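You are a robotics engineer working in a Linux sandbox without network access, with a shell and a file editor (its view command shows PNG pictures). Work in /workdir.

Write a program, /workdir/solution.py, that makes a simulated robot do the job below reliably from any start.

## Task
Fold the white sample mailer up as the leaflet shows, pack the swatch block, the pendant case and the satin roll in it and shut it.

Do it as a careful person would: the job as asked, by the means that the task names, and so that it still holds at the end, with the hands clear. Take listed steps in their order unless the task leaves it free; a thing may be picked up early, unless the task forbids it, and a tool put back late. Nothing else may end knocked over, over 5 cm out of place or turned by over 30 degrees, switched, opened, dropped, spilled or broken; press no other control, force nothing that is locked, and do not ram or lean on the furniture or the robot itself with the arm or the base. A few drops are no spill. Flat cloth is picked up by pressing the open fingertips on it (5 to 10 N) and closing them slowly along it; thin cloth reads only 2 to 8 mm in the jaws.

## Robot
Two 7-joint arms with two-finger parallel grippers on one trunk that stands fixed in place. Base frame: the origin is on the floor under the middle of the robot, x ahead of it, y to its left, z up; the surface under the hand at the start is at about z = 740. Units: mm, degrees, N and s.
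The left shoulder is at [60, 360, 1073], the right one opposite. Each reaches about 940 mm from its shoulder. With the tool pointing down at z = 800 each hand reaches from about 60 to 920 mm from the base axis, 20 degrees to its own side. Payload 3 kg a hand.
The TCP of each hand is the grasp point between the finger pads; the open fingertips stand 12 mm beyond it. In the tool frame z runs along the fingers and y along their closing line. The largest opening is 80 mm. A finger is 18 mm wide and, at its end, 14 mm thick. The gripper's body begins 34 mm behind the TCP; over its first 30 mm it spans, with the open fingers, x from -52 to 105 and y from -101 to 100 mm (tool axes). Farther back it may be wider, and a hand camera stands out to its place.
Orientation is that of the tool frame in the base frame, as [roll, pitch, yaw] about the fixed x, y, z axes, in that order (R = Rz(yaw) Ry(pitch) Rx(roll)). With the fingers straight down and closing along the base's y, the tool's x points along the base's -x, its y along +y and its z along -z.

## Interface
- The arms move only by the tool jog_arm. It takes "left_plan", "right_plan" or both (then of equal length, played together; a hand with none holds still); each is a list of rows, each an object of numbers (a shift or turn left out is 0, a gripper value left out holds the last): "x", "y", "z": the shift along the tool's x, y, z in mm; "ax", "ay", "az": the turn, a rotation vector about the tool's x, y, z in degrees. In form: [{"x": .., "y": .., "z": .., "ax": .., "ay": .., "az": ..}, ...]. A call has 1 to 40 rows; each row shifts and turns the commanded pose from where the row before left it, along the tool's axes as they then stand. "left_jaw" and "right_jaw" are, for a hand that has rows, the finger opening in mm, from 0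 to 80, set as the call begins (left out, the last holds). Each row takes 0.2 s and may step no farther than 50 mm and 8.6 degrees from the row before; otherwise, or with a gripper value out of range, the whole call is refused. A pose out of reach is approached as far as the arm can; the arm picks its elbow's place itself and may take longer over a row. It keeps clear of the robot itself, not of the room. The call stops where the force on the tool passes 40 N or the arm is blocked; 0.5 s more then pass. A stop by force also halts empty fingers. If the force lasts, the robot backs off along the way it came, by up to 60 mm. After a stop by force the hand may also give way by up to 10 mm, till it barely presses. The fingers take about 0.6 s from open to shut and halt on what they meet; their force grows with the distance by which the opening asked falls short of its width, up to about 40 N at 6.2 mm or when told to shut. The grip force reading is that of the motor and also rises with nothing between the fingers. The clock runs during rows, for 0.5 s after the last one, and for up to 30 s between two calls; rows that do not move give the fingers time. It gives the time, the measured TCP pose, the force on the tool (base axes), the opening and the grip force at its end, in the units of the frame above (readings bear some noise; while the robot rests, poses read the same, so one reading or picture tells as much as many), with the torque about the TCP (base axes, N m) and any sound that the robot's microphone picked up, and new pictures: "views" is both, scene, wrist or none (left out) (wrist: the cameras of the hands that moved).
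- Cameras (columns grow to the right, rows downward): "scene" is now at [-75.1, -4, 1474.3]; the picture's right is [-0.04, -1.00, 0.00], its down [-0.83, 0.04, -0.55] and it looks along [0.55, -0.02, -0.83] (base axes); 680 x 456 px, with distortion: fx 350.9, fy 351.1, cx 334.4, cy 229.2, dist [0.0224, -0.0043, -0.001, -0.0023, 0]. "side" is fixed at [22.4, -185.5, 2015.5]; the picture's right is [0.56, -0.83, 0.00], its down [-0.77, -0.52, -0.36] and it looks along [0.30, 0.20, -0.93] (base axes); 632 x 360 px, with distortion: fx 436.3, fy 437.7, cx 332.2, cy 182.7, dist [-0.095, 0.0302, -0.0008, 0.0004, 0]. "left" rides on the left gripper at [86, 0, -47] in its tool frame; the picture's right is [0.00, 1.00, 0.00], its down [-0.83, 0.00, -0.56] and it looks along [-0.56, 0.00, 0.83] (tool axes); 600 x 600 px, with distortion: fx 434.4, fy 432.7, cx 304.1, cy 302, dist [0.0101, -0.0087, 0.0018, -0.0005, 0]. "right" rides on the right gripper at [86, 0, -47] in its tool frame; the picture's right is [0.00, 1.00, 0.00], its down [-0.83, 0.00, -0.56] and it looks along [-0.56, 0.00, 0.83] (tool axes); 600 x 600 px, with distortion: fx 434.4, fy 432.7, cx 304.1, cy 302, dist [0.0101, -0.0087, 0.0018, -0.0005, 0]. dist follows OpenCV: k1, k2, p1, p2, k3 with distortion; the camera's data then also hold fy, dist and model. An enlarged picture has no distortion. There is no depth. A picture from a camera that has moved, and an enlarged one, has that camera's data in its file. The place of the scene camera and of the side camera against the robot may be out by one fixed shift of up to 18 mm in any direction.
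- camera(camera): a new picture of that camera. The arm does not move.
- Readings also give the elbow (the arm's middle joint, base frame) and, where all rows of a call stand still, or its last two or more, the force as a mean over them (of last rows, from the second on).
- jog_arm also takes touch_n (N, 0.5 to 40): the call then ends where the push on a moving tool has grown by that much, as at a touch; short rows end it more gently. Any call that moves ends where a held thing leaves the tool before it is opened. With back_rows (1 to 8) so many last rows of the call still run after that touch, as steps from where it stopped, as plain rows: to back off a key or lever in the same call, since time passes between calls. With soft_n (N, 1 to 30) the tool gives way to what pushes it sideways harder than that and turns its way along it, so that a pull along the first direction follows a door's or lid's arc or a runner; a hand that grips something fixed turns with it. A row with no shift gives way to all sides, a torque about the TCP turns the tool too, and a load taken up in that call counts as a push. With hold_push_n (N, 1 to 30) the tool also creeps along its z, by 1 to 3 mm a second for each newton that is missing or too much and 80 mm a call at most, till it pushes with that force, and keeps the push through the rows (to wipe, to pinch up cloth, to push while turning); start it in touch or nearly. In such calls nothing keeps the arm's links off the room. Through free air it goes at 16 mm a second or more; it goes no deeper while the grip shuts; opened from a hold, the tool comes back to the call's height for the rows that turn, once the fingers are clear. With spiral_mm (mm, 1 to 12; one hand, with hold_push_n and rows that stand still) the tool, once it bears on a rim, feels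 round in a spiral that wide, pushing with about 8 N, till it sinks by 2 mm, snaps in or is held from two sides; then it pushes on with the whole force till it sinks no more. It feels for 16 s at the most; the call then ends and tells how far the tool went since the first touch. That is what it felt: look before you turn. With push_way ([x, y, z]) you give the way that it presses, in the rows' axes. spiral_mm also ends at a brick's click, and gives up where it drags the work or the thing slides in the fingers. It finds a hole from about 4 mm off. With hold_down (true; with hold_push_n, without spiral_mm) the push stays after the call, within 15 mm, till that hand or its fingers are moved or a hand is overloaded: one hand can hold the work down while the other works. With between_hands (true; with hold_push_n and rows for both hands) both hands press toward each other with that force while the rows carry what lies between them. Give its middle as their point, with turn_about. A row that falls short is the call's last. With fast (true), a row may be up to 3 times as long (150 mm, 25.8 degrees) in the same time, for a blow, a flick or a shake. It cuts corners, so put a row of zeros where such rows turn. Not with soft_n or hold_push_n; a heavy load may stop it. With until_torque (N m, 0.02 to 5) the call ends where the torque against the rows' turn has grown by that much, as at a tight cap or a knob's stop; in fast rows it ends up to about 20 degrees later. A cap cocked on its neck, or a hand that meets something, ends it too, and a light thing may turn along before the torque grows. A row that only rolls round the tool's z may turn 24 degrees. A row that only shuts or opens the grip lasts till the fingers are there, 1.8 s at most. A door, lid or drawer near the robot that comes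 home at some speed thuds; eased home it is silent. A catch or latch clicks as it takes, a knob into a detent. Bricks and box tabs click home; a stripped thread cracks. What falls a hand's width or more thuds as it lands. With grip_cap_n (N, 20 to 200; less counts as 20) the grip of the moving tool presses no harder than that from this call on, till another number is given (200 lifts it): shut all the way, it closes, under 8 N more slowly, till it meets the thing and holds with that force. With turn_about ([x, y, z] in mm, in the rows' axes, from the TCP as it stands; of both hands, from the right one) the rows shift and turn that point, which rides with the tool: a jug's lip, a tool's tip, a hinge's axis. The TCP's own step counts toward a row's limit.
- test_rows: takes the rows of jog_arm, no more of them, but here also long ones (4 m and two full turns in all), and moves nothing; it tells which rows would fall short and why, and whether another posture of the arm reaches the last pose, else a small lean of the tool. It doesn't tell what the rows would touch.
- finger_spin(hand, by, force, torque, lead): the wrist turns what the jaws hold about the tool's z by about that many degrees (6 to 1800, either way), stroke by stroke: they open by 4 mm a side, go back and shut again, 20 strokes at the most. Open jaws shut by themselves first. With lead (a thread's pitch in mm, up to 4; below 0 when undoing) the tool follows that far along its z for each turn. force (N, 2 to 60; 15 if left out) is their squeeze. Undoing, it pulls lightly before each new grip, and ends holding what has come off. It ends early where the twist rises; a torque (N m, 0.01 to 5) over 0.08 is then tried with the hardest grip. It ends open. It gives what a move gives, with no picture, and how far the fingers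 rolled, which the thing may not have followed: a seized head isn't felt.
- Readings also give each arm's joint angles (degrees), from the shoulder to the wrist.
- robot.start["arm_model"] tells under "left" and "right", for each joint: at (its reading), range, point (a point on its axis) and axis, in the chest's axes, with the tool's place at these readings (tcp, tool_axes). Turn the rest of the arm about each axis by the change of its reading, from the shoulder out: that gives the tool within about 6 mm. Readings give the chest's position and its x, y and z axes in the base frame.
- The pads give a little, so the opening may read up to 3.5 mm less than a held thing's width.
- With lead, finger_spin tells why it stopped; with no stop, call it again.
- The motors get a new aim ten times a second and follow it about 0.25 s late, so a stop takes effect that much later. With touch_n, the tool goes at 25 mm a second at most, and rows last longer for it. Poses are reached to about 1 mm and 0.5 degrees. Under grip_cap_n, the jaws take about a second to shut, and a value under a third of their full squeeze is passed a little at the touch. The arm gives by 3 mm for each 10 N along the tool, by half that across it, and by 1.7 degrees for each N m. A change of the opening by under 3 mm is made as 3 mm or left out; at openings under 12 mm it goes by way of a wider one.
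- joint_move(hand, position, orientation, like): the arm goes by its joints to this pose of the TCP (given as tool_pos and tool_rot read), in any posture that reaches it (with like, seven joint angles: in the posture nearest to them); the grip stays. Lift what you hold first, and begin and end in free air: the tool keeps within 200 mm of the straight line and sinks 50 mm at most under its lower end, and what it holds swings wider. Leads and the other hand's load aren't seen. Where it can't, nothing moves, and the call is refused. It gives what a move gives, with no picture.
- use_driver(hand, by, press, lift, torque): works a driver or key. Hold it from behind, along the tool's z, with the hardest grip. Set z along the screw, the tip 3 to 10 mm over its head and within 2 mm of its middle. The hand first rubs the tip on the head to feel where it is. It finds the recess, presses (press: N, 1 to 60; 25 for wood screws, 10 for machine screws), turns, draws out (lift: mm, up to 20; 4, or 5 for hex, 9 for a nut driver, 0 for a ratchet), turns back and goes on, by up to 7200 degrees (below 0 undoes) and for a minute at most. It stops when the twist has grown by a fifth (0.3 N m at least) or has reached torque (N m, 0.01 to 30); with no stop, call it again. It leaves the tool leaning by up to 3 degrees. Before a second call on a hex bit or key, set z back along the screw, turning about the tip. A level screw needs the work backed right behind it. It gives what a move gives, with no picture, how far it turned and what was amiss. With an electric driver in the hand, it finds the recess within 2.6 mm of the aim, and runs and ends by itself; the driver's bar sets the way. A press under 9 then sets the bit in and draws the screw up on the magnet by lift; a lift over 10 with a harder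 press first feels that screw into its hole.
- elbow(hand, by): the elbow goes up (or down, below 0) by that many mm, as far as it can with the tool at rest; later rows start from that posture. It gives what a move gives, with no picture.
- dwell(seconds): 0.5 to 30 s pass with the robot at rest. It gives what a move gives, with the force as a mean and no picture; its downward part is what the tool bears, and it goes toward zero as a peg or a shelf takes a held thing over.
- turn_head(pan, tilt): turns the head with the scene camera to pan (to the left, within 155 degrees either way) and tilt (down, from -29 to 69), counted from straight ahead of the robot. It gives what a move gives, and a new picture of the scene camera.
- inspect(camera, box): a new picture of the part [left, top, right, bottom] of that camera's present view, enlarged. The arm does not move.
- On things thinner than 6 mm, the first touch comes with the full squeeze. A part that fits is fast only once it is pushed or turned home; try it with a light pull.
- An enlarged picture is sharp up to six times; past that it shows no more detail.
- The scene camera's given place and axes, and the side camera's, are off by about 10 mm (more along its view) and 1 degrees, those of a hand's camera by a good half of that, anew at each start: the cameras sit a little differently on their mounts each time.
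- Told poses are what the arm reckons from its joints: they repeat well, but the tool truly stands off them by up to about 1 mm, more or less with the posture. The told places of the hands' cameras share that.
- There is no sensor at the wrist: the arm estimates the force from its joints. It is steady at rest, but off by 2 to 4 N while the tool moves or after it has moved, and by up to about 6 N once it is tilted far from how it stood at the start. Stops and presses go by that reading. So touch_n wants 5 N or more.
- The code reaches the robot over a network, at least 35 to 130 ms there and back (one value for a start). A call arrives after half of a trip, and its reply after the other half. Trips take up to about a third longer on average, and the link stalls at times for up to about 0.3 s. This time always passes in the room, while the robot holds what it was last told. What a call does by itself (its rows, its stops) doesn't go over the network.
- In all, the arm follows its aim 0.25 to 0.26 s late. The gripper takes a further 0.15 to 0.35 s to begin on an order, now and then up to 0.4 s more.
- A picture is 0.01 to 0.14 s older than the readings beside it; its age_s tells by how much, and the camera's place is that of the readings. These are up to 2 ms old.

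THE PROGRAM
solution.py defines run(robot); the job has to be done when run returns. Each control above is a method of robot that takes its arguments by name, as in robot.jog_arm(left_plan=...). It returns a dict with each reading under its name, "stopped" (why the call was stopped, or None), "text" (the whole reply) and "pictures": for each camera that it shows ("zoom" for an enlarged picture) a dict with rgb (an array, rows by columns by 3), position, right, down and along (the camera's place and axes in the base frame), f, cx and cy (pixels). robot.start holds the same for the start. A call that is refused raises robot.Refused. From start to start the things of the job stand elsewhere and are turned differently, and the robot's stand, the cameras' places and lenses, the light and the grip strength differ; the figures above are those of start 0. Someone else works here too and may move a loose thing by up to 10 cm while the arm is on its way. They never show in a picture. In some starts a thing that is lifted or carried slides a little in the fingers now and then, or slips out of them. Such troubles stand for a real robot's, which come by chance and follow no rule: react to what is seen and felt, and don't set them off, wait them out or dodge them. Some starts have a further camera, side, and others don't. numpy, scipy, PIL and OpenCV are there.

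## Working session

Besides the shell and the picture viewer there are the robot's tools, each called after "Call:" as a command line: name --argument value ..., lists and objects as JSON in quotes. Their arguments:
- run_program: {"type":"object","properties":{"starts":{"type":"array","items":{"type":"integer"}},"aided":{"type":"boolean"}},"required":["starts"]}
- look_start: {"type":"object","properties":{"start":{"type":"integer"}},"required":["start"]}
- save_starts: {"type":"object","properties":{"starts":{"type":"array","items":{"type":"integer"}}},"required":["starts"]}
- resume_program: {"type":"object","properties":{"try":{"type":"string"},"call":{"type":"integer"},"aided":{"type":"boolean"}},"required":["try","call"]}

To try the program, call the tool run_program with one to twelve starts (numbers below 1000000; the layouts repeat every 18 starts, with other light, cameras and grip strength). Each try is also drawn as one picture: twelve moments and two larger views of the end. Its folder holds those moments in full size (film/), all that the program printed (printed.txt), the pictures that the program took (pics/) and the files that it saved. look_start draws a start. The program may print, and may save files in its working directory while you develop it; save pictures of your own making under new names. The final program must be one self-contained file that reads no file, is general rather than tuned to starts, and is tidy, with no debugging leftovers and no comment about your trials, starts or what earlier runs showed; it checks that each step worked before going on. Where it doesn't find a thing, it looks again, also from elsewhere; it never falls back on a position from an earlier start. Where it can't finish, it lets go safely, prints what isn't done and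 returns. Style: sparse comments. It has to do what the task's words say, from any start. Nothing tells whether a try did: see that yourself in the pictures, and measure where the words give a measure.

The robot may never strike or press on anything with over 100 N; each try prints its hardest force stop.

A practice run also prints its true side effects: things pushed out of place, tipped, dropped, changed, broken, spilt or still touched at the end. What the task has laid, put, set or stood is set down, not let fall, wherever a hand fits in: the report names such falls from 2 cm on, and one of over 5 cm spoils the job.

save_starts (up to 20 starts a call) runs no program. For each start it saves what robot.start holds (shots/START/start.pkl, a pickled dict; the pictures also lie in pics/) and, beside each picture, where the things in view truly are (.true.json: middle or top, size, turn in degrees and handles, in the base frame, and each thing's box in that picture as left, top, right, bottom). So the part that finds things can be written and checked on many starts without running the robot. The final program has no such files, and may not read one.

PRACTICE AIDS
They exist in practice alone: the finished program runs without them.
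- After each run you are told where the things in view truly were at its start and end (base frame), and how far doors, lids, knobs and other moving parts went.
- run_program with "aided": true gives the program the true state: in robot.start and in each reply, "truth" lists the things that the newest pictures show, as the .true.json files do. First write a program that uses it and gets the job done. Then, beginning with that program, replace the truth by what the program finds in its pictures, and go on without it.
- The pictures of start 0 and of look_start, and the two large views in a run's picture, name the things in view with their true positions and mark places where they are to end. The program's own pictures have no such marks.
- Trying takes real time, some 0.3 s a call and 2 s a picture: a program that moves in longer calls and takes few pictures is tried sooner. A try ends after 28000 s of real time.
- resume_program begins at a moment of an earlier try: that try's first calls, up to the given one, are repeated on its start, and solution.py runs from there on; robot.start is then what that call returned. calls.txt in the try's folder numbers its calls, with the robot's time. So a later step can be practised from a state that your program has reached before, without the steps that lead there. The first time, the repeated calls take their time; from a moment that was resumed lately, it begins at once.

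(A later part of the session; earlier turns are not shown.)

Call:
run_program --starts '[24,25,26,27,28,29,30,31]' --aided true

```text
start 24: the program ran to its end; ended at 916 s after 480 calls; force stops 0; side effects: none; picture: runs/141_start24/film.png
truly, at the start (base frame, mm): white sample mailer middle [379.0, 141.0, 741.0], turned -79.0 degrees; swatch block middle [524.0, -168.0, 758.0], turned -88.0 degrees; white sample mailer inside top [383.0, 142.0, 743.0], turned -79.0 degrees; pendant case middle [439.0, -167.0, 758.0], turned -95.0 degrees; satin roll middle [354.0, -166.0, 758.0], turned -91.0 degrees; white sample mailer left lid wing middle [551.0, 293.0, 741.0], turned to 0.0 degrees (shut 90.0, open 0.0); sample board middle [439.0, -167.0, 744.0], turned -91.0 degrees; white sample mailer lid middle [570.0, 178.0, 741.0], turned to 0.0 degrees (shut 90.0, open 0.0); white sample mailer tuck flap middle [661.0, 195.0, 741.0], turned to 0.0 degrees (shut 90.0, open 0.0); white sample mailer left back ear middle [448.0, 294.0, 741.0], turned to 0.0 degrees (shut 90.0, open 0.0); white sample mailer back wall middle [475.0, 159.0, 741.0], turned to -0.0 degrees (shut 90.0, open 0.0); mailing box lid middle [787.0, -341.0, 900.0], turned to 25.6 degrees (shut 0.0, open 125.0); white sample mailer right inner wall middle [415.0, -50.0, 741.0], turned to 0.0 degrees (shut 90.0, open 0.0); white sample mailer right lid wing middle [595.0, 64.0, 741.0], turned to 0.0 degrees (shut 90.0, open 0.0); white sample mailer right wall top middle [410.0, -21.0, 741.0], turned to 0.0 degrees (shut 90.0, open 0.0); white sample mailer left outer wall middle [353.0, 274.0, 741.0], turned to 0.0 degrees (shut 90.0, open 0.0)
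truly, at the end (base frame, mm): white sample mailer middle [459.0, 204.0, 741.0], turned -101.0 degrees; swatch block middle [469.0, 245.0, 752.0], turned -11.0 degrees; white sample mailer inside top [463.0, 203.0, 743.0], turned -101.0 degrees; pendant case middle [423.0, 168.0, 752.0], turned -102.0 degrees; satin roll middle [483.0, 157.0, 752.0], turned -61.0 degrees; white sample mailer left wall top middle [479.0, 307.0, 794.0], turned to 93.0 degrees (shut 90.0, open 0.0); white sample mailer left front ear middle [440.0, 315.0, 767.0], turned to 89.6 degrees (shut 90.0, open 0.0); white sample mailer left outer wall middle [479.0, 310.0, 768.0], turned to 89.5 degrees (shut 90.0, open 0.0); white sample mailer left lid wing middle [475.0, 298.0, 775.0], turned to 94.2 degrees (shut 90.0, open 0.0); white sample mailer left inner wall middle [478.0, 303.0, 768.0], turned to 86.2 degrees (shut 90.0, open 0.0)
truly, parts that move: white sample mailer left lid wing turns from 90 (shut) to 0 (open) degrees: 0 at the start, 0 to 172 on the way, 94.2 at the end; white sample mailer lid turns from 90 (shut) to 0 (open) degrees: 0 at the start, -35.4 to 89.2 on the way, 89.2 at the end; white sample mailer tuck flap turns from 90 (shut) to 0 (open) degrees: 0 at the start, -1.4 to 112 on the way, 90.3 at the end; white sample mailer left back ear turns from 90 (shut) to 0 (open) degrees: 0 at the start, -0.9 to 171.3 on the way, 89.6 at the end; white sample mailer back wall turns from 90 (shut) to 0 (open) degrees: -0 at the start, -0 to 133.6 on the way, 90.7 at the end; mailing box lid turns from 0 (shut) to 125 (open) degrees: 25.6 at the start, 25.6 to 25.6 on the way, 25.6 at the end; white sample mailer right inner wall turns from 90 (shut) to 0 (open) degrees: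 0 at the start, 0 to 109.9 on the way, 88 at the end; white sample mailer right lid wing turns from 90 (shut) to 0 (open) degrees: 0 at the start, 0 to 172 on the way, 91.9 at the end
The mailer is folded, packed and shut.

start 25: the program ran to its end; ended at 898 s after 477 calls; force stops 0; side effects: none; picture: runs/141_start25/film.png
truly, at the start (base frame, mm): white sample mailer middle [420.0, 278.0, 741.0], turned -95.0 degrees; swatch block middle [334.0, -52.0, 758.0], turned 41.0 degrees; white sample mailer inside top [424.0, 278.0, 743.0], turned -95.0 degrees; pendant case middle [387.0, -118.0, 758.0], turned 34.0 degrees; satin roll middle [439.0, -185.0, 758.0], turned 38.0 degrees; sample board middle [387.0, -118.0, 744.0], turned 38.0 degrees; white sample mailer left back ear middle [528.0, 406.0, 741.0], turned to 0.0 degrees (shut 90.0, open 0.0); white sample mailer left outer wall middle [431.0, 412.0, 741.0], turned to 0.0 degrees (shut 90.0, open 0.0); white sample mailer left wall top middle [434.0, 442.0, 741.0], turned to 0.0 degrees (shut 90.0, open 0.0); white sample mailer right inner wall middle [404.0, 84.0, 741.0], turned to 0.0 degrees (shut 90.0, open 0.0); white sample mailer back wall middle [518.0, 270.0, 741.0], turned to -0.0 degrees (shut 90.0, open 0.0); white sample mailer left inner wall middle [436.0, 471.0, 741.0], turned to 0.0 degrees (shut 90.0, open 0.0); white sample mailer right wall top middle [407.0, 114.0, 741.0], turned to 0.0 degrees (shut 90.0, open 0.0); white sample mailer left lid wing middle [627.0, 378.0, 741.0], turned to 0.0 degrees (shut 90.0, open 0.0); white sample mailer left front ear middle [335.0, 422.0, 741.0], turned to -0.0 degrees (shut 90.0, open 0.0); white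 sample mailer lid middle [614.0, 262.0, 741.0], turned to 0.0 degrees (shut 90.0, open 0.0)
truly, at the end (base frame, mm): white sample mailer middle [462.0, 206.0, 741.0], turned -105.0 degrees; swatch block middle [472.0, 249.0, 752.0], turned -15.0 degrees; white sample mailer inside top [466.0, 205.0, 743.0], turned -105.0 degrees; white sample mailer left wall top middle [490.0, 308.0, 794.0], turned to 92.7 degrees (shut 90.0, open 0.0); white sample mailer left front ear middle [452.0, 318.0, 767.0], turned to 89.6 degrees (shut 90.0, open 0.0); white sample mailer left outer wall middle [491.0, 311.0, 768.0], turned to 89.5 degrees (shut 90.0, open 0.0); white sample mailer left lid wing middle [485.0, 299.0, 775.0], turned to 93.6 degrees (shut 90.0, open 0.0); white sample mailer left inner wall middle [489.0, 304.0, 768.0], turned to 86.5 degrees (shut 90.0, open 0.0)
truly, parts that move: white sample mailer left back ear turns from 90 (shut) to 0 (open) degrees: 0 at the start, -0.8 to 169.8 on the way, 89.6 at the end; white sample mailer left outer wall turns from 90 (shut) to 0 (open) degrees: 0 at the start, 0 to 90.5 on the way, 89.5 at the end; white sample mailer left wall top turns from 90 (shut) to 0 (open) degrees: 0 at the start, 0 to 99.3 on the way, 92.7 at the end; white sample mailer right inner wall turns from 90 (shut) to 0 (open) degrees: 0 at the start, 0 to 109 on the way, 87 at the end; white sample mailer back wall turns from 90 (shut) to 0 (open) degrees: -0 at the start, -0 to 133.5 on the way, 90.8 at the end; white sample mailer left inner wall turns from 90 (shut) to 0 (open) degrees: 0 at the start, 0 to 105.9 on the way, 86.5 at the end; white sample mailer right wall top turns from 90 (shut) to 0 (open) degrees: 0 at the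 start, 0 to 99.1 on the way, 92.3 at the end; white sample mailer left lid wing turns from 90 (shut) to 0 (open) degrees: 0 at the start, -1 to 172 on the way, 93.6 at the end
The mailer is folded, packed and shut.

start 26: the program ran to its end; ended at 841 s after 464 calls; force stops 1, the hardest at 40 N; side effects: none; picture: runs/141_start26/film.png
truly, at the start (base frame, mm): white sample mailer middle [387.0, 131.0, 741.0], turned -116.0 degrees; swatch block middle [483.0, -194.0, 758.0], turned -78.0 degrees; white sample mailer inside top [390.0, 129.0, 743.0], turned -116.0 degrees; pendant case middle [399.0, -207.0, 758.0], turned -85.0 degrees; satin roll middle [315.0, -221.0, 758.0], turned -81.0 degrees; mailing box lid middle [782.0, -361.0, 900.0], turned to 25.8 degrees (shut 0.0, open 125.0); white sample mailer left back ear middle [533.0, 213.0, 741.0], turned to 0.0 degrees (shut 90.0, open 0.0); white sample mailer left outer wall middle [445.0, 253.0, 741.0], turned to 0.0 degrees (shut 90.0, open 0.0); white sample mailer left wall top middle [458.0, 280.0, 741.0], turned to 0.0 degrees (shut 90.0, open 0.0); white sample mailer back wall middle [475.0, 89.0, 741.0], turned to -0.0 degrees (shut 90.0, open 0.0); white sample mailer left lid wing middle [615.0, 151.0, 741.0], turned to 0.0 degrees (shut 90.0, open 0.0); white sample mailer left inner wall middle [471.0, 306.0, 741.0], turned to 0.0 degrees (shut 90.0, open 0.0); white sample mailer lid middle [562.0, 47.0, 741.0], turned to 0.0 degrees (shut 90.0, open 0.0); white sample mailer left front ear middle [358.0, 296.0, 741.0], turned to -0.0 degrees (shut 90.0, open 0.0); mailing box middle [782.0, -358.0, 781.0], turned -175.0 degrees; white sample mailer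 front wall middle [298.0, 173.0, 741.0], turned to 0.0 degrees (shut 90.0, open 0.0)
truly, at the end (base frame, mm): white sample mailer middle [474.0, 203.0, 741.0], turned -96.0 degrees; swatch block middle [477.0, 247.0, 752.0], turned -5.0 degrees; white sample mailer inside top [478.0, 203.0, 743.0], turned -96.0 degrees; pendant case middle [440.0, 165.0, 752.0], turned -96.0 degrees; satin roll middle [501.0, 158.0, 752.0], turned 8.0 degrees; white sample mailer left wall top middle [485.0, 308.0, 794.0], turned to 92.7 degrees (shut 90.0, open 0.0); orange t-shirt middle [520.0, 818.0, 776.0], its own corners (two of the hem, then the upper outer ends) [[525.0, 739.0, 745.0], [517.0, 811.0, 745.0], [619.0, 868.0, 745.0], [444.0, 763.0, 745.0]], the middle of its top edge [543.0, 902.0, 749.0], 20% lying open; white sample mailer left front ear middle [445.0, 312.0, 767.0], turned to 89.6 degrees (shut 90.0, open 0.0); garment tub middle [530.0, 815.0, 782.0], turned 0.0 degrees; white sample mailer left outer wall middle [485.0, 311.0, 768.0], turned to 89.5 degrees (shut 90.0, open 0.0); white sample mailer left lid wing middle [481.0, 299.0, 775.0], turned to 94.3 degrees (shut 90.0, open 0.0); white sample mailer left inner wall middle [484.0, 304.0, 768.0], turned to 86.6 degrees (shut 90.0, open 0.0)
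truly, parts that move: mailing box lid turns from 0 (shut) to 125 (open) degrees: 25.8 at the start, 25.8 to 25.8 on the way, 25.8 at the end; white sample mailer left back ear turns from 90 (shut) to 0 (open) degrees: 0 at the start, -0.7 to 170.1 on the way, 89.6 at the end; white sample mailer left outer wall turns from 90 (shut) to 0 (open) degrees: 0 at the start, 0 to 90.5 on the way, 89.5 at the end; white sample mailer left wall top turns from 90 (shut) to 0 (open) degrees: 0 at the start, 0 to 98.6 on the way, 92.7 at the end; white sample mailer back wall turns from 90 (shut) to 0 (open) degrees: -0 at the start, -0 to 134.3 on the way, 90.8 at the end; white sample mailer left lid wing turns from 90 (shut) to 0 (open) degrees: 0 at the start, -0.4 to 172 on the way, 94.3 at the end; white sample mailer left inner wall turns from 90 (shut) to 0 (open) degrees: 0 at the start, 0 to 107.7 on the way, 86.6 at the end; white sample mailer lid turns from 90 (shut) to 0 (open) degrees: 0 at the start, -29.6 to 89.1 on the way, 89.1 at the end
The mailer is folded, packed and shut.

start 27: the program ran to its end; ended at 873 s after 461 calls; force stops 0; side effects: none; picture: runs/141_start27/film.png
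truly, at the start (base frame, mm): white sample mailer middle [466.0, 50.0, 741.0], turned -101.0 degrees; swatch block middle [398.0, -305.0, 758.0], turned 80.0 degrees; white sample mailer inside top [470.0, 50.0, 743.0], turned -101.0 degrees; pendant case middle [481.0, -324.0, 758.0], turned 73.0 degrees; satin roll middle [564.0, -344.0, 758.0], turned 77.0 degrees; sample board middle [481.0, -324.0, 744.0], turned 77.0 degrees; white sample mailer left back ear middle [586.0, 167.0, 741.0], turned to 0.0 degrees (shut 90.0, open 0.0); white sample mailer back wall middle [562.0, 32.0, 741.0], turned to -0.0 degrees (shut 90.0, open 0.0); white sample mailer left lid wing middle [681.0, 129.0, 741.0], turned to 0.0 degrees (shut 90.0, open 0.0); white sample mailer lid middle [657.0, 15.0, 741.0], turned to 0.0 degrees (shut 90.0, open 0.0); white sample mailer left outer wall middle [491.0, 183.0, 741.0], turned to 0.0 degrees (shut 90.0, open 0.0); white sample mailer left wall top middle [496.0, 212.0, 741.0], turned to 0.0 degrees (shut 90.0, open 0.0); mailing box lid middle [832.0, -448.0, 900.0], turned to 25.6 degrees (shut 0.0, open 125.0); white sample mailer left inner wall middle [501.0, 241.0, 741.0], turned to 0.0 degrees (shut 90.0, open 0.0); white sample mailer tuck flap middle [748.0, -2.0, 741.0], turned to 0.0 degrees (shut 90.0, open 0.0); white sample mailer right lid wing middle [639.0, -100.0, 741.0], turned to 0.0 degrees (shut 90.0, open 0.0)
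truly, at the end (base frame, mm): white sample mailer middle [468.0, 207.0, 741.0], turned -92.0 degrees; swatch block middle [469.0, 250.0, 752.0], turned -2.0 degrees; white sample mailer inside top [472.0, 206.0, 743.0], turned -92.0 degrees; pendant case middle [438.0, 167.0, 752.0], turned 87.0 degrees; satin roll middle [498.0, 163.0, 752.0], turned 77.0 degrees; white sample mailer left wall top middle [472.0, 312.0, 794.0], turned to 92.7 degrees (shut 90.0, open 0.0); white sample mailer left front ear middle [432.0, 313.0, 767.0], turned to 89.6 degrees (shut 90.0, open 0.0); white sample mailer left outer wall middle [472.0, 315.0, 768.0], turned to 89.5 degrees (shut 90.0, open 0.0); white sample mailer left lid wing middle [469.0, 302.0, 775.0], turned to 93.3 degrees (shut 90.0, open 0.0); white sample mailer left inner wall middle [472.0, 308.0, 768.0], turned to 86.5 degrees (shut 90.0, open 0.0); orange t-shirt middle [620.0, 768.0, 776.0], its own corners (two of the hem, then the upper outer ends) [[625.0, 689.0, 745.0], [617.0, 761.0, 745.0], [719.0, 818.0, 745.0], [544.0, 713.0, 745.0]], the middle of its top edge [643.0, 852.0, 749.0], 20% lying open; white sample mailer left back ear middle [511.0, 310.0, 766.0], turned to 89.6 degrees (shut 90.0, open 0.0); sample board middle [481.0, -324.0, 744.0], turned 77.0 degrees
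truly, parts that move: white sample mailer left back ear turns from 90 (shut) to 0 (open) degrees: 0 at the start, -1 to 171 on the way, 89.6 at the end; white sample mailer back wall turns from 90 (shut) to 0 (open) degrees: -0 at the start, -0 to 131.6 on the way, 90.8 at the end; white sample mailer left lid wing turns from 90 (shut) to 0 (open) degrees: 0 at the start, 0 to 172 on the way, 93.3 at the end; white sample mailer lid turns from 90 (shut) to 0 (open) degrees: 0 at the start, -32.7 to 89.2 on the way, 89.2 at the end; white sample mailer left outer wall turns from 90 (shut) to 0 (open) degrees: 0 at the start, 0 to 90.5 on the way, 89.5 at the end; white sample mailer left wall top turns from 90 (shut) to 0 (open) degrees: 0 at the start, 0 to 99.6 on the way, 92.7 at the end; mailing box lid turns from 0 (shut) to 125 (open) degrees: 25.6 at the start, 25.6 to 25.6 on the way, 25.6 at the end; white sample mailer left inner wall turns from 90 (shut) to 0 (open) degrees: 0 at the start, 0 to 109.4 on the way, 86.5 at the end
The mailer is folded, packed and shut.

start 28: the program ran to its end; ended at 898 s after 483 calls; force stops 1, the hardest at 40 N; side effects: none; picture: runs/141_start28/film.png
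truly, at the start (base frame, mm): white sample mailer middle [397.0, 76.0, 741.0], turned -79.0 degrees; swatch block middle [347.0, -269.0, 758.0], turned 23.0 degrees; white sample mailer inside top [401.0, 77.0, 743.0], turned -79.0 degrees; pendant case middle [377.0, -348.0, 758.0], turned 16.0 degrees; satin roll middle [407.0, -428.0, 758.0], turned 20.0 degrees; mailing box lid middle [718.0, -389.0, 900.0], turned to 25.8 degrees (shut 0.0, open 125.0); white sample mailer back wall middle [493.0, 94.0, 741.0], turned to -0.0 degrees (shut 90.0, open 0.0); white sample mailer lid middle [588.0, 112.0, 741.0], turned to 0.0 degrees (shut 90.0, open 0.0); white sample mailer right back ear middle [517.0, -40.0, 741.0], turned to 0.0 degrees (shut 90.0, open 0.0); mailing box middle [721.0, -389.0, 781.0], turned 100.0 degrees; white sample mailer right outer wall middle [422.0, -57.0, 741.0], turned to 0.0 degrees (shut 90.0, open 0.0); white sample mailer left back ear middle [466.0, 229.0, 741.0], turned to 0.0 degrees (shut 90.0, open 0.0); white sample mailer right lid wing middle [613.0, -2.0, 741.0], turned to 0.0 degrees (shut 90.0, open 0.0); white sample mailer left outer wall middle [372.0, 209.0, 741.0], turned to 0.0 degrees (shut 90.0, open 0.0); white sample mailer right wall top middle [427.0, -86.0, 741.0], turned to 0.0 degrees (shut 90.0, open 0.0); sample board middle [377.0, -348.0, 744.0], turned 20.0 degrees
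truly, at the end (base frame, mm): white sample mailer middle [465.0, 242.0, 741.0], turned -90.0 degrees; swatch block middle [466.0, 287.0, 752.0], turned 0.0 degrees; pendant case middle [436.0, 203.0, 752.0], turned -91.0 degrees; satin roll middle [497.0, 202.0, 752.0], turned -40.0 degrees; white sample mailer left wall top middle [465.0, 347.0, 794.0], turned to 92.4 degrees (shut 90.0, open 0.0); orange t-shirt middle [520.0, 768.0, 776.0], its own corners (two of the hem, then the upper outer ends) [[525.0, 689.0, 745.0], [517.0, 761.0, 745.0], [619.0, 818.0, 745.0], [444.0, 713.0, 745.0]], the middle of its top edge [543.0, 852.0, 749.0], 20% lying open; white sample mailer left front ear middle [425.0, 347.0, 767.0], turned to 89.6 degrees (shut 90.0, open 0.0); white sample mailer left outer wall middle [465.0, 351.0, 768.0], turned to 89.5 degrees (shut 90.0, open 0.0); garment tub middle [530.0, 765.0, 782.0], turned 0.0 degrees; white sample mailer left lid wing middle [463.0, 337.0, 775.0], turned to 94.8 degrees (shut 90.0, open 0.0); white sample mailer left inner wall middle [465.0, 343.0, 768.0], turned to 86.8 degrees (shut 90.0, open 0.0); sample board middle [377.0, -348.0, 744.0], turned 20.0 degrees; white sample mailer left back ear middle [504.0, 347.0, 766.0], turned to 89.6 degrees (shut 90.0, open 0.0); mailing box lid middle [718.0, -389.0, 900.0], turned to 25.8 degrees (shut 0.0, open 125.0)
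truly, parts that move: mailing box lid turns from 0 (shut) to 125 (open) degrees: 25.8 at the start, 25.8 to 25.8 on the way, 25.8 at the end; white sample mailer back wall turns from 90 (shut) to 0 (open) degrees: -0 at the start, -0 to 131.4 on the way, 90.9 at the end; white sample mailer lid turns from 90 (shut) to 0 (open) degrees: 0 at the start, -32.6 to 89 on the way, 89 at the end; white sample mailer right back ear turns from 90 (shut) to 0 (open) degrees: 0 at the start, -1 to 172 on the way, 89.6 at the end; white sample mailer right outer wall turns from 90 (shut) to 0 (open) degrees: 0 at the start, -0.1 to 90.6 on the way, 89.5 at the end; white sample mailer left back ear turns from 90 (shut) to 0 (open) degrees: 0 at the start, -1 to 170.8 on the way, 89.6 at the end; white sample mailer right lid wing turns from 90 (shut) to 0 (open) degrees: 0 at the start, 0 to 172 on the way, 93.1 at the end; white sample mailer left outer wall turns from 90 (shut) to 0 (open) degrees: 0 at the start, 0 to 90.5 on the way, 89.5 at the end
The mailer is folded, packed and shut.

start 29: the program ran to its end; ended at 936 s after 496 calls; force stops 0; side effects: none; picture: runs/141_start29/film.png
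truly, at the start (base frame, mm): white sample mailer middle [411.0, 187.0, 741.0], turned -75.0 degrees; swatch block middle [536.0, -130.0, 758.0], turned -82.0 degrees; white sample mailer inside top [415.0, 188.0, 743.0], turned -75.0 degrees; pendant case middle [451.0, -137.0, 758.0], turned -89.0 degrees; satin roll middle [367.0, -144.0, 758.0], turned -85.0 degrees; mailing box lid middle [796.0, -272.0, 900.0], turned to 25.6 degrees (shut 0.0, open 125.0); white sample mailer back wall middle [506.0, 212.0, 741.0], turned to -0.0 degrees (shut 90.0, open 0.0); white sample mailer left back ear middle [470.0, 344.0, 741.0], turned to 0.0 degrees (shut 90.0, open 0.0); white sample mailer left lid wing middle [573.0, 350.0, 741.0], turned to 0.0 degrees (shut 90.0, open 0.0); white sample mailer left outer wall middle [377.0, 318.0, 741.0], turned to 0.0 degrees (shut 90.0, open 0.0); white sample mailer lid middle [599.0, 236.0, 741.0], turned to 0.0 degrees (shut 90.0, open 0.0); white sample mailer left wall top middle [369.0, 347.0, 741.0], turned to 0.0 degrees (shut 90.0, open 0.0); mailing box middle [799.0, -272.0, 781.0], turned 90.0 degrees; white sample mailer left inner wall middle [362.0, 375.0, 741.0], turned to 0.0 degrees (shut 90.0, open 0.0); sample board middle [451.0, -137.0, 744.0], turned -85.0 degrees; white sample mailer right back ear middle [539.0, 79.0, 741.0], turned to 0.0 degrees (shut 90.0, open 0.0)
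truly, at the end (base frame, mm): white sample mailer middle [464.0, 201.0, 741.0], turned -101.0 degrees; swatch block middle [474.0, 243.0, 752.0], turned -11.0 degrees; white sample mailer inside top [468.0, 200.0, 743.0], turned -101.0 degrees; pendant case middle [427.0, 167.0, 752.0], turned -101.0 degrees; satin roll middle [486.0, 154.0, 752.0], turned -84.0 degrees; white sample mailer left wall top middle [484.0, 304.0, 794.0], turned to 92.8 degrees (shut 90.0, open 0.0); white sample mailer left front ear middle [445.0, 311.0, 767.0], turned to 89.6 degrees (shut 90.0, open 0.0); white sample mailer left outer wall middle [485.0, 307.0, 768.0], turned to 89.5 degrees (shut 90.0, open 0.0); white sample mailer left lid wing middle [480.0, 295.0, 775.0], turned to 93.5 degrees (shut 90.0, open 0.0); white sample mailer left inner wall middle [483.0, 300.0, 768.0], turned to 86.4 degrees (shut 90.0, open 0.0)
truly, parts that move: mailing box lid turns from 0 (shut) to 125 (open) degrees: 25.6 at the start, 25.6 to 26 on the way, 26 at the end; white sample mailer back wall turns from 90 (shut) to 0 (open) degrees: -0 at the start, -0 to 133.5 on the way, 90.8 at the end; white sample mailer left back ear turns from 90 (shut) to 0 (open) degrees: 0 at the start, -0.8 to 171.6 on the way, 89.6 at the end; white sample mailer left lid wing turns from 90 (shut) to 0 (open) degrees: 0 at the start, -0.2 to 172 on the way, 93.5 at the end; white sample mailer left outer wall turns from 90 (shut) to 0 (open) degrees: 0 at the start, 0 to 90.5 on the way, 89.5 at the end; white sample mailer lid turns from 90 (shut) to 0 (open) degrees: 0 at the start, -36.1 to 89.1 on the way, 89.1 at the end; white sample mailer left wall top turns from 90 (shut) to 0 (open) degrees: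 0 at the start, 0 to 98.9 on the way, 92.8 at the end; white sample mailer left inner wall turns from 90 (shut) to 0 (open) degrees: 0 at the start, 0 to 109.2 on the way, 86.4 at the end
Backing out: the pendant case is not between the fingers
The mailer is folded, packed and shut.

start 30: the program ran to its end; ended at 899 s after 483 calls; force stops 0; side effects: none; picture: runs/141_start30/film.png
truly, at the start (base frame, mm): white sample mailer middle [392.0, 53.0, 741.0], turned -113.0 degrees; swatch block middle [328.0, -416.0, 758.0], turned 140.0 degrees; white sample mailer inside top [395.0, 51.0, 743.0], turned -113.0 degrees; pendant case middle [385.0, -353.0, 758.0], turned 133.0 degrees; satin roll middle [443.0, -291.0, 758.0], turned 137.0 degrees; sample board middle [385.0, -353.0, 744.0], turned 137.0 degrees; white sample mailer left lid wing middle [619.0, 83.0, 741.0], turned to 0.0 degrees (shut 90.0, open 0.0); white sample mailer lid middle [571.0, -23.0, 741.0], turned to 0.0 degrees (shut 90.0, open 0.0); white sample mailer tuck flap middle [656.0, -59.0, 741.0], turned to 0.0 degrees (shut 90.0, open 0.0); leaflet middle [868.0, 27.0, 873.0], turned -88.0 degrees; white sample mailer left back ear middle [534.0, 141.0, 741.0], turned to 0.0 degrees (shut 90.0, open 0.0); white sample mailer back wall middle [482.0, 15.0, 741.0], turned to -0.0 degrees (shut 90.0, open 0.0); mailing box lid middle [759.0, -420.0, 900.0], turned to 25.8 degrees (shut 0.0, open 125.0); white sample mailer right lid wing middle [528.0, -131.0, 741.0], turned to 0.0 degrees (shut 90.0, open 0.0); white sample mailer left outer wall middle [444.0, 177.0, 741.0], turned to 0.0 degrees (shut 90.0, open 0.0); white sample mailer left wall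 top middle [456.0, 205.0, 741.0], turned to 0.0 degrees (shut 90.0, open 0.0)
truly, at the end (base frame, mm): white sample mailer middle [468.0, 213.0, 741.0], turned -94.0 degrees; swatch block middle [471.0, 256.0, 752.0], turned -4.0 degrees; white sample mailer inside top [472.0, 213.0, 743.0], turned -94.0 degrees; pendant case middle [437.0, 175.0, 752.0], turned 175.0 degrees; satin roll middle [497.0, 169.0, 752.0], turned 166.0 degrees; orange t-shirt middle [520.0, 768.0, 776.0], its own corners (two of the hem, then the upper outer ends) [[525.0, 689.0, 745.0], [517.0, 761.0, 745.0], [619.0, 818.0, 745.0], [444.0, 713.0, 745.0]], the middle of its top edge [543.0, 852.0, 749.0], 20% lying open; garment tub middle [530.0, 765.0, 782.0], turned 0.0 degrees; white sample mailer left wall top middle [476.0, 318.0, 794.0], turned to 93.1 degrees (shut 90.0, open 0.0); sample board middle [385.0, -353.0, 744.0], turned 137.0 degrees; white sample mailer left front ear middle [436.0, 321.0, 767.0], turned to 89.6 degrees (shut 90.0, open 0.0); white sample mailer left outer wall middle [476.0, 321.0, 768.0], turned to 89.5 degrees (shut 90.0, open 0.0); white sample mailer left lid wing middle [473.0, 308.0, 775.0], turned to 93.9 degrees (shut 90.0, open 0.0); white sample mailer left inner wall middle [476.0, 314.0, 768.0], turned to 86.2 degrees (shut 90.0, open 0.0); white sample mailer left back ear middle [515.0, 315.0, 766.0], turned to 89.6 degrees (shut 90.0, open 0.0)
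truly, parts that move: white sample mailer left lid wing turns from 90 (shut) to 0 (open) degrees: 0 at the start, 0 to 172 on the way, 93.9 at the end; white sample mailer lid turns from 90 (shut) to 0 (open) degrees: 0 at the start, -34.6 to 89.1 on the way, 89.1 at the end; white sample mailer tuck flap turns from 90 (shut) to 0 (open) degrees: 0 at the start, -0.9 to 110.7 on the way, 90.4 at the end; white sample mailer left back ear turns from 90 (shut) to 0 (open) degrees: 0 at the start, -1.1 to 170.1 on the way, 89.6 at the end; white sample mailer back wall turns from 90 (shut) to 0 (open) degrees: -0 at the start, -0 to 131.9 on the way, 90.9 at the end; mailing box lid turns from 0 (shut) to 125 (open) degrees: 25.8 at the start, 25.8 to 25.8 on the way, 25.8 at the end; white sample mailer right lid wing turns from 90 (shut) to 0 (open) degrees: 0 at the start, -0.4 to 172 on the way, 93.5 at the end; white sample mailer left outer wall turns from 90 (shut) to 0 (open) degrees: 0 at the start, 0 to 90.5 on the way, 89.5 at the end
Backing out: stopped in row 12 (right hand): the held thing left the tool; the commanded pose is now the measured one
The mailer is folded, packed and shut.

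start 31: the program ran to its end; ended at 861 s after 462 calls; force stops 0; side effects: none; picture: runs/141_start31/film.png
truly, at the start (base frame, mm): white sample mailer middle [392.0, 124.0, 741.0], turned -78.0 degrees; swatch block middle [400.0, -334.0, 758.0], turned -171.0 degrees; white sample mailer inside top [396.0, 124.0, 743.0], turned -78.0 degrees; pendant case middle [391.0, -250.0, 758.0], turned -178.0 degrees; satin roll middle [382.0, -165.0, 758.0], turned -174.0 degrees; white sample mailer lid middle [582.0, 165.0, 741.0], turned to 0.0 degrees (shut 90.0, open 0.0); white sample mailer tuck flap middle [673.0, 184.0, 741.0], turned to 0.0 degrees (shut 90.0, open 0.0); white sample mailer left lid wing middle [560.0, 279.0, 741.0], turned to 0.0 degrees (shut 90.0, open 0.0); sample board middle [391.0, -250.0, 744.0], turned -174.0 degrees; white sample mailer back wall middle [488.0, 144.0, 741.0], turned to -0.0 degrees (shut 90.0, open 0.0); white sample mailer right lid wing middle [610.0, 52.0, 741.0], turned to 0.0 degrees (shut 90.0, open 0.0); white sample mailer left back ear middle [458.0, 278.0, 741.0], turned to 0.0 degrees (shut 90.0, open 0.0); leaflet middle [864.0, 64.0, 873.0], turned -98.0 degrees; white sample mailer right back ear middle [516.0, 10.0, 741.0], turned to 0.0 degrees (shut 90.0, open 0.0); mailing box lid middle [759.0, -418.0, 900.0], turned to 25.8 degrees (shut 0.0, open 125.0); white sample mailer left outer wall middle [363.0, 255.0, 741.0], turned to 0.0 degrees (shut 90.0, open 0.0)
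truly, at the end (base frame, mm): white sample mailer middle [470.0, 207.0, 741.0], turned -93.0 degrees; swatch block middle [472.0, 250.0, 752.0], turned 177.0 degrees; white sample mailer inside top [474.0, 207.0, 743.0], turned -93.0 degrees; pendant case middle [440.0, 167.0, 752.0], turned -94.0 degrees; satin roll middle [500.0, 164.0, 752.0], turned -145.0 degrees; white sample mailer left wall top middle [476.0, 312.0, 794.0], turned to 92.4 degrees (shut 90.0, open 0.0); white sample mailer left front ear middle [436.0, 314.0, 767.0], turned to 89.6 degrees (shut 90.0, open 0.0); white sample mailer left outer wall middle [476.0, 315.0, 768.0], turned to 89.5 degrees (shut 90.0, open 0.0); white sample mailer left lid wing middle [473.0, 303.0, 775.0], turned to 93.4 degrees (shut 90.0, open 0.0); white sample mailer left inner wall middle [475.0, 308.0, 768.0], turned to 86.8 degrees (shut 90.0, open 0.0)
truly, parts that move: white sample mailer lid turns from 90 (shut) to 0 (open) degrees: 0 at the start, -35.2 to 89.2 on the way, 89.2 at the end; white sample mailer tuck flap turns from 90 (shut) to 0 (open) degrees: 0 at the start, -1.3 to 110.9 on the way, 90.3 at the end; white sample mailer left lid wing turns from 90 (shut) to 0 (open) degrees: 0 at the start, 0 to 172 on the way, 93.4 at the end; white sample mailer back wall turns from 90 (shut) to 0 (open) degrees: -0 at the start, -0 to 133.2 on the way, 90.8 at the end; white sample mailer right lid wing turns from 90 (shut) to 0 (open) degrees: 0 at the start, 0 to 172 on the way, 94.1 at the end; white sample mailer left back ear turns from 90 (shut) to 0 (open) degrees: 0 at the start, -0.9 to 171.1 on the way, 89.6 at the end; white sample mailer right back ear turns from 90 (shut) to 0 (open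) degrees: 0 at the start, -0.9 to 171.2 on the way, 89.6 at the end; mailing box lid turns from 0 (shut) to 125 (open) degrees: 25.8 at the start, 25.8 to 25.8 on the way, 25.8 at the end
The mailer is folded, packed and shut.
```

```bash
cd /workdir/fin; ./sm 141
```

```text
141_start24 minq 0.56 lastq [0.56] 480 END lid=89 tuck=90 Lw=94 Rw=92 Li=86 Ri=88 [-42, 2, 12] [42, -28, 12] [42, 33, 12]
     95 fold_back left: LEANT ['the left forearm leant on something, up to 7 N']
     210 seat_side right: STOP row 2 (right hand): the held thing left the tool; the commanded pose is now the
     478 shut_lid left: FIT q0.58 err[2.7, 1.0, 0.1] []
     478 shut_lid left: FIT q0.56 err[3.5, 1.1, 0.2] []
141_start25 minq 0.71 lastq [0.71] 477 END lid=89 tuck=91 Lw=94 Rw=94 Li=86 Ri=87 [-44, -1, 12] [40, -32, 12] [42, 30, 12]
     95 fold_back left: LEANT ['the left forearm leant on something, up to 7 N']
141_start26 minq 0.68 lastq [0.68] 464 END lid=89 tuck=90 Lw=94 Rw=94 Li=87 Ri=87 [-44, -2, 12] [41, -30, 12] [42, 32, 12]
     96 fold_back left: LEANT ['the left forearm leant on something, up to 6 N']
     212 seat_side right: STOP row 1 (left hand): F at 40 N (the readings
     229 unpin_ears left: FIT q0.7 err[0.8, 4.3, 0.4] []
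     290 seat_side left: FIT q0.77 err[1.0, 4.3, 0.4] []
     315 set_down: FIT q0.78 err[0.7, 3.6, 0.4] []
     339 set_down: FIT q0.79 err[0.1, 3.3, 0.3] []
     363 set_down: FIT q0.75 err[1.1, 3.1, 0.4] []
141_start27 minq 0.7 lastq [0.7] 461 END lid=89 tuck=90 Lw=93 Rw=93 Li=86 Ri=88 [-43, -1, 12] [41, -29, 12] [43, 32, 12]
     95 fold_back left: LEANT ['the left forearm leant on something, up to 10 N']
     96 fold_back left: LEANT ['the right forearm leant on something, up to 5 N']
     288 seat_side left: FIT q0.81 err[0.2, 3.1, 0.1] []
141_start28 minq 0.69 lastq [0.69] 483 END lid=89 tuck=90 Lw=95 Rw=93 Li=87 Ri=88 [-45, 1, 12] [39, -29, 12] [40, 32, 12]
     42 fold_front left: STOP row 1 (left hand): F at 40 N (the readings
     97 fold_back left: LEANT ['the left forearm leant on something, up to 9 N']
     98 fold_back left: LEANT ['the right forearm leant on something, up to 5 N']
141_start29 minq 0.62 lastq [0.62] 496 END lid=89 tuck=90 Lw=94 Rw=94 Li=86 Ri=87 [-43, 2, 12] [40, -30, 12] [42, 31, 12]
     96 fold_back left: LEANT ['the left forearm leant on something, up to 6 N']
     302 pick: BUMP mailing box lid since 301 [0. 0. 1.] 25.6 26.0
     327 pick: PRINT Backing out: the pendant case is not between the fingers
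141_start30 minq 0.71 lastq [0.71] 483 END lid=89 tuck=90 Lw=94 Rw=94 Li=86 Ri=87 [-43, 0, 12] [40, -28, 12] [42, 32, 12]
     95 fold_back left: LEANT ['the left forearm leant on something, up to 11 N']
     328 pick: STOP row 12 (right hand): the held thing left the tool; the commanded pose is now th
     328 pick: PRINT Backing out: row 12 (right hand): the held thing left the tool; the commanded pose is no
141_start31 minq 0.67 lastq [0.67] 462 END lid=89 tuck=90 Lw=93 Rw=94 Li=87 Ri=87 [-43, 0, 12] [42, -28, 12] [41, 32, 12]
     95 fold_back left: LEANT ['the left forearm leant on something, up to 10 N']
     460 shut_lid left: FIT q0.67 err[4.5, 0.5, 0.1] []
```

```bash
cd /workdir/fin; ls; cat mk; wc -l ?_*.py; awk 'length>120 {print FILENAME": "FNR}' ?_*.py
```

```text
a_geom.py
b_arm.py
c_see.py
d_item.py
e_rig.py
ed.py
f_fold.py
g_pack.py
h_job.py
lg
mk
sm
t1.py
t10.py
t11.py
t12.py
t13.py
t14.py
t15.py
t16.py
t17.py
t18.py
t19.py
t2.py
t20.py
t21.py
t22.py
t23.py
t24.py
t25.py
t26.py
t27.py
t3.py
t4.py
t5.py
t6.py
t7.py
t8.py
t9.py
tv.py
x1.py
x_common.py
z_dev.py
#!/usr/bin/env python3
# mk final | mk [last=STEP] [run=DIR at=NAME[:k] first=STEP] [extra=file]
import sys,json,glob,pickle,py_compile
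F='/workdir/fin/'; src=''.join(open(f).read() for f in sorted(glob.glob(F+'[a-h]_*.py')))
if sys.argv[1:]!=['final']:
    a=dict(x.split('=') for x in sys.argv[1:]); state=None; call=0; model=None
    if 'run' in a:
        name,_,k=a['at'].partition(':'); d=glob.glob('/workdir/runs/'+a['run']+'*')[0]
        L=[l.split(' ',2) for l in open(d+'/states.txt') if l.split(' ',2)[1]==name][int(k or 0)]
        call=int(L[0]); state=json.loads(L[2]); a.setdefault('first',name if 'extra' not in a else None); print('resume',d.split('/')[-1],call)
        model=pickle.load(open('/workdir/shots/0/start.pkl','rb'))['arm_model']; model=json.loads(json.dumps(model,default=lambda x:x.tolist()))
    src+=open(F+'z_dev.py').read()+f"\nSTATE={state!r}\nCALL={call}\nMODEL={model!r}\nFIRST={a.get('first')!r}\nLAST={a.get('last')!r}\n"
    if 'extra' in a: src+=open(F+a['extra']).read()
open('/workdir/solution.py','w').write(src); py_compile.compile('/workdir/solution.py',doraise=True)
   262 a_geom.py
    88 b_arm.py
   297 c_see.py
   122 d_item.py
   232 e_rig.py
   485 f_fold.py
    89 g_pack.py
   441 h_job.py
    46 x_common.py
   136 z_dev.py
  2198 total
c_see.py: 155
c_see.py: 254
h_job.py: 78
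h_job.py: 130
x_common.py: 10
x_common.py: 11
x_common.py: 25
x_common.py: 26
x_common.py: 37
z_dev.py: 13
z_dev.py: 22
z_dev.py: 33
z_dev.py: 34
z_dev.py: 37
z_dev.py: 45
z_dev.py: 52
z_dev.py: 53
z_dev.py: 73
z_dev.py: 87
z_dev.py: 103
z_dev.py: 106
z_dev.py: 112
z_dev.py: 114
z_dev.py: 120
z_dev.py: 122
z_dev.py: 136
```

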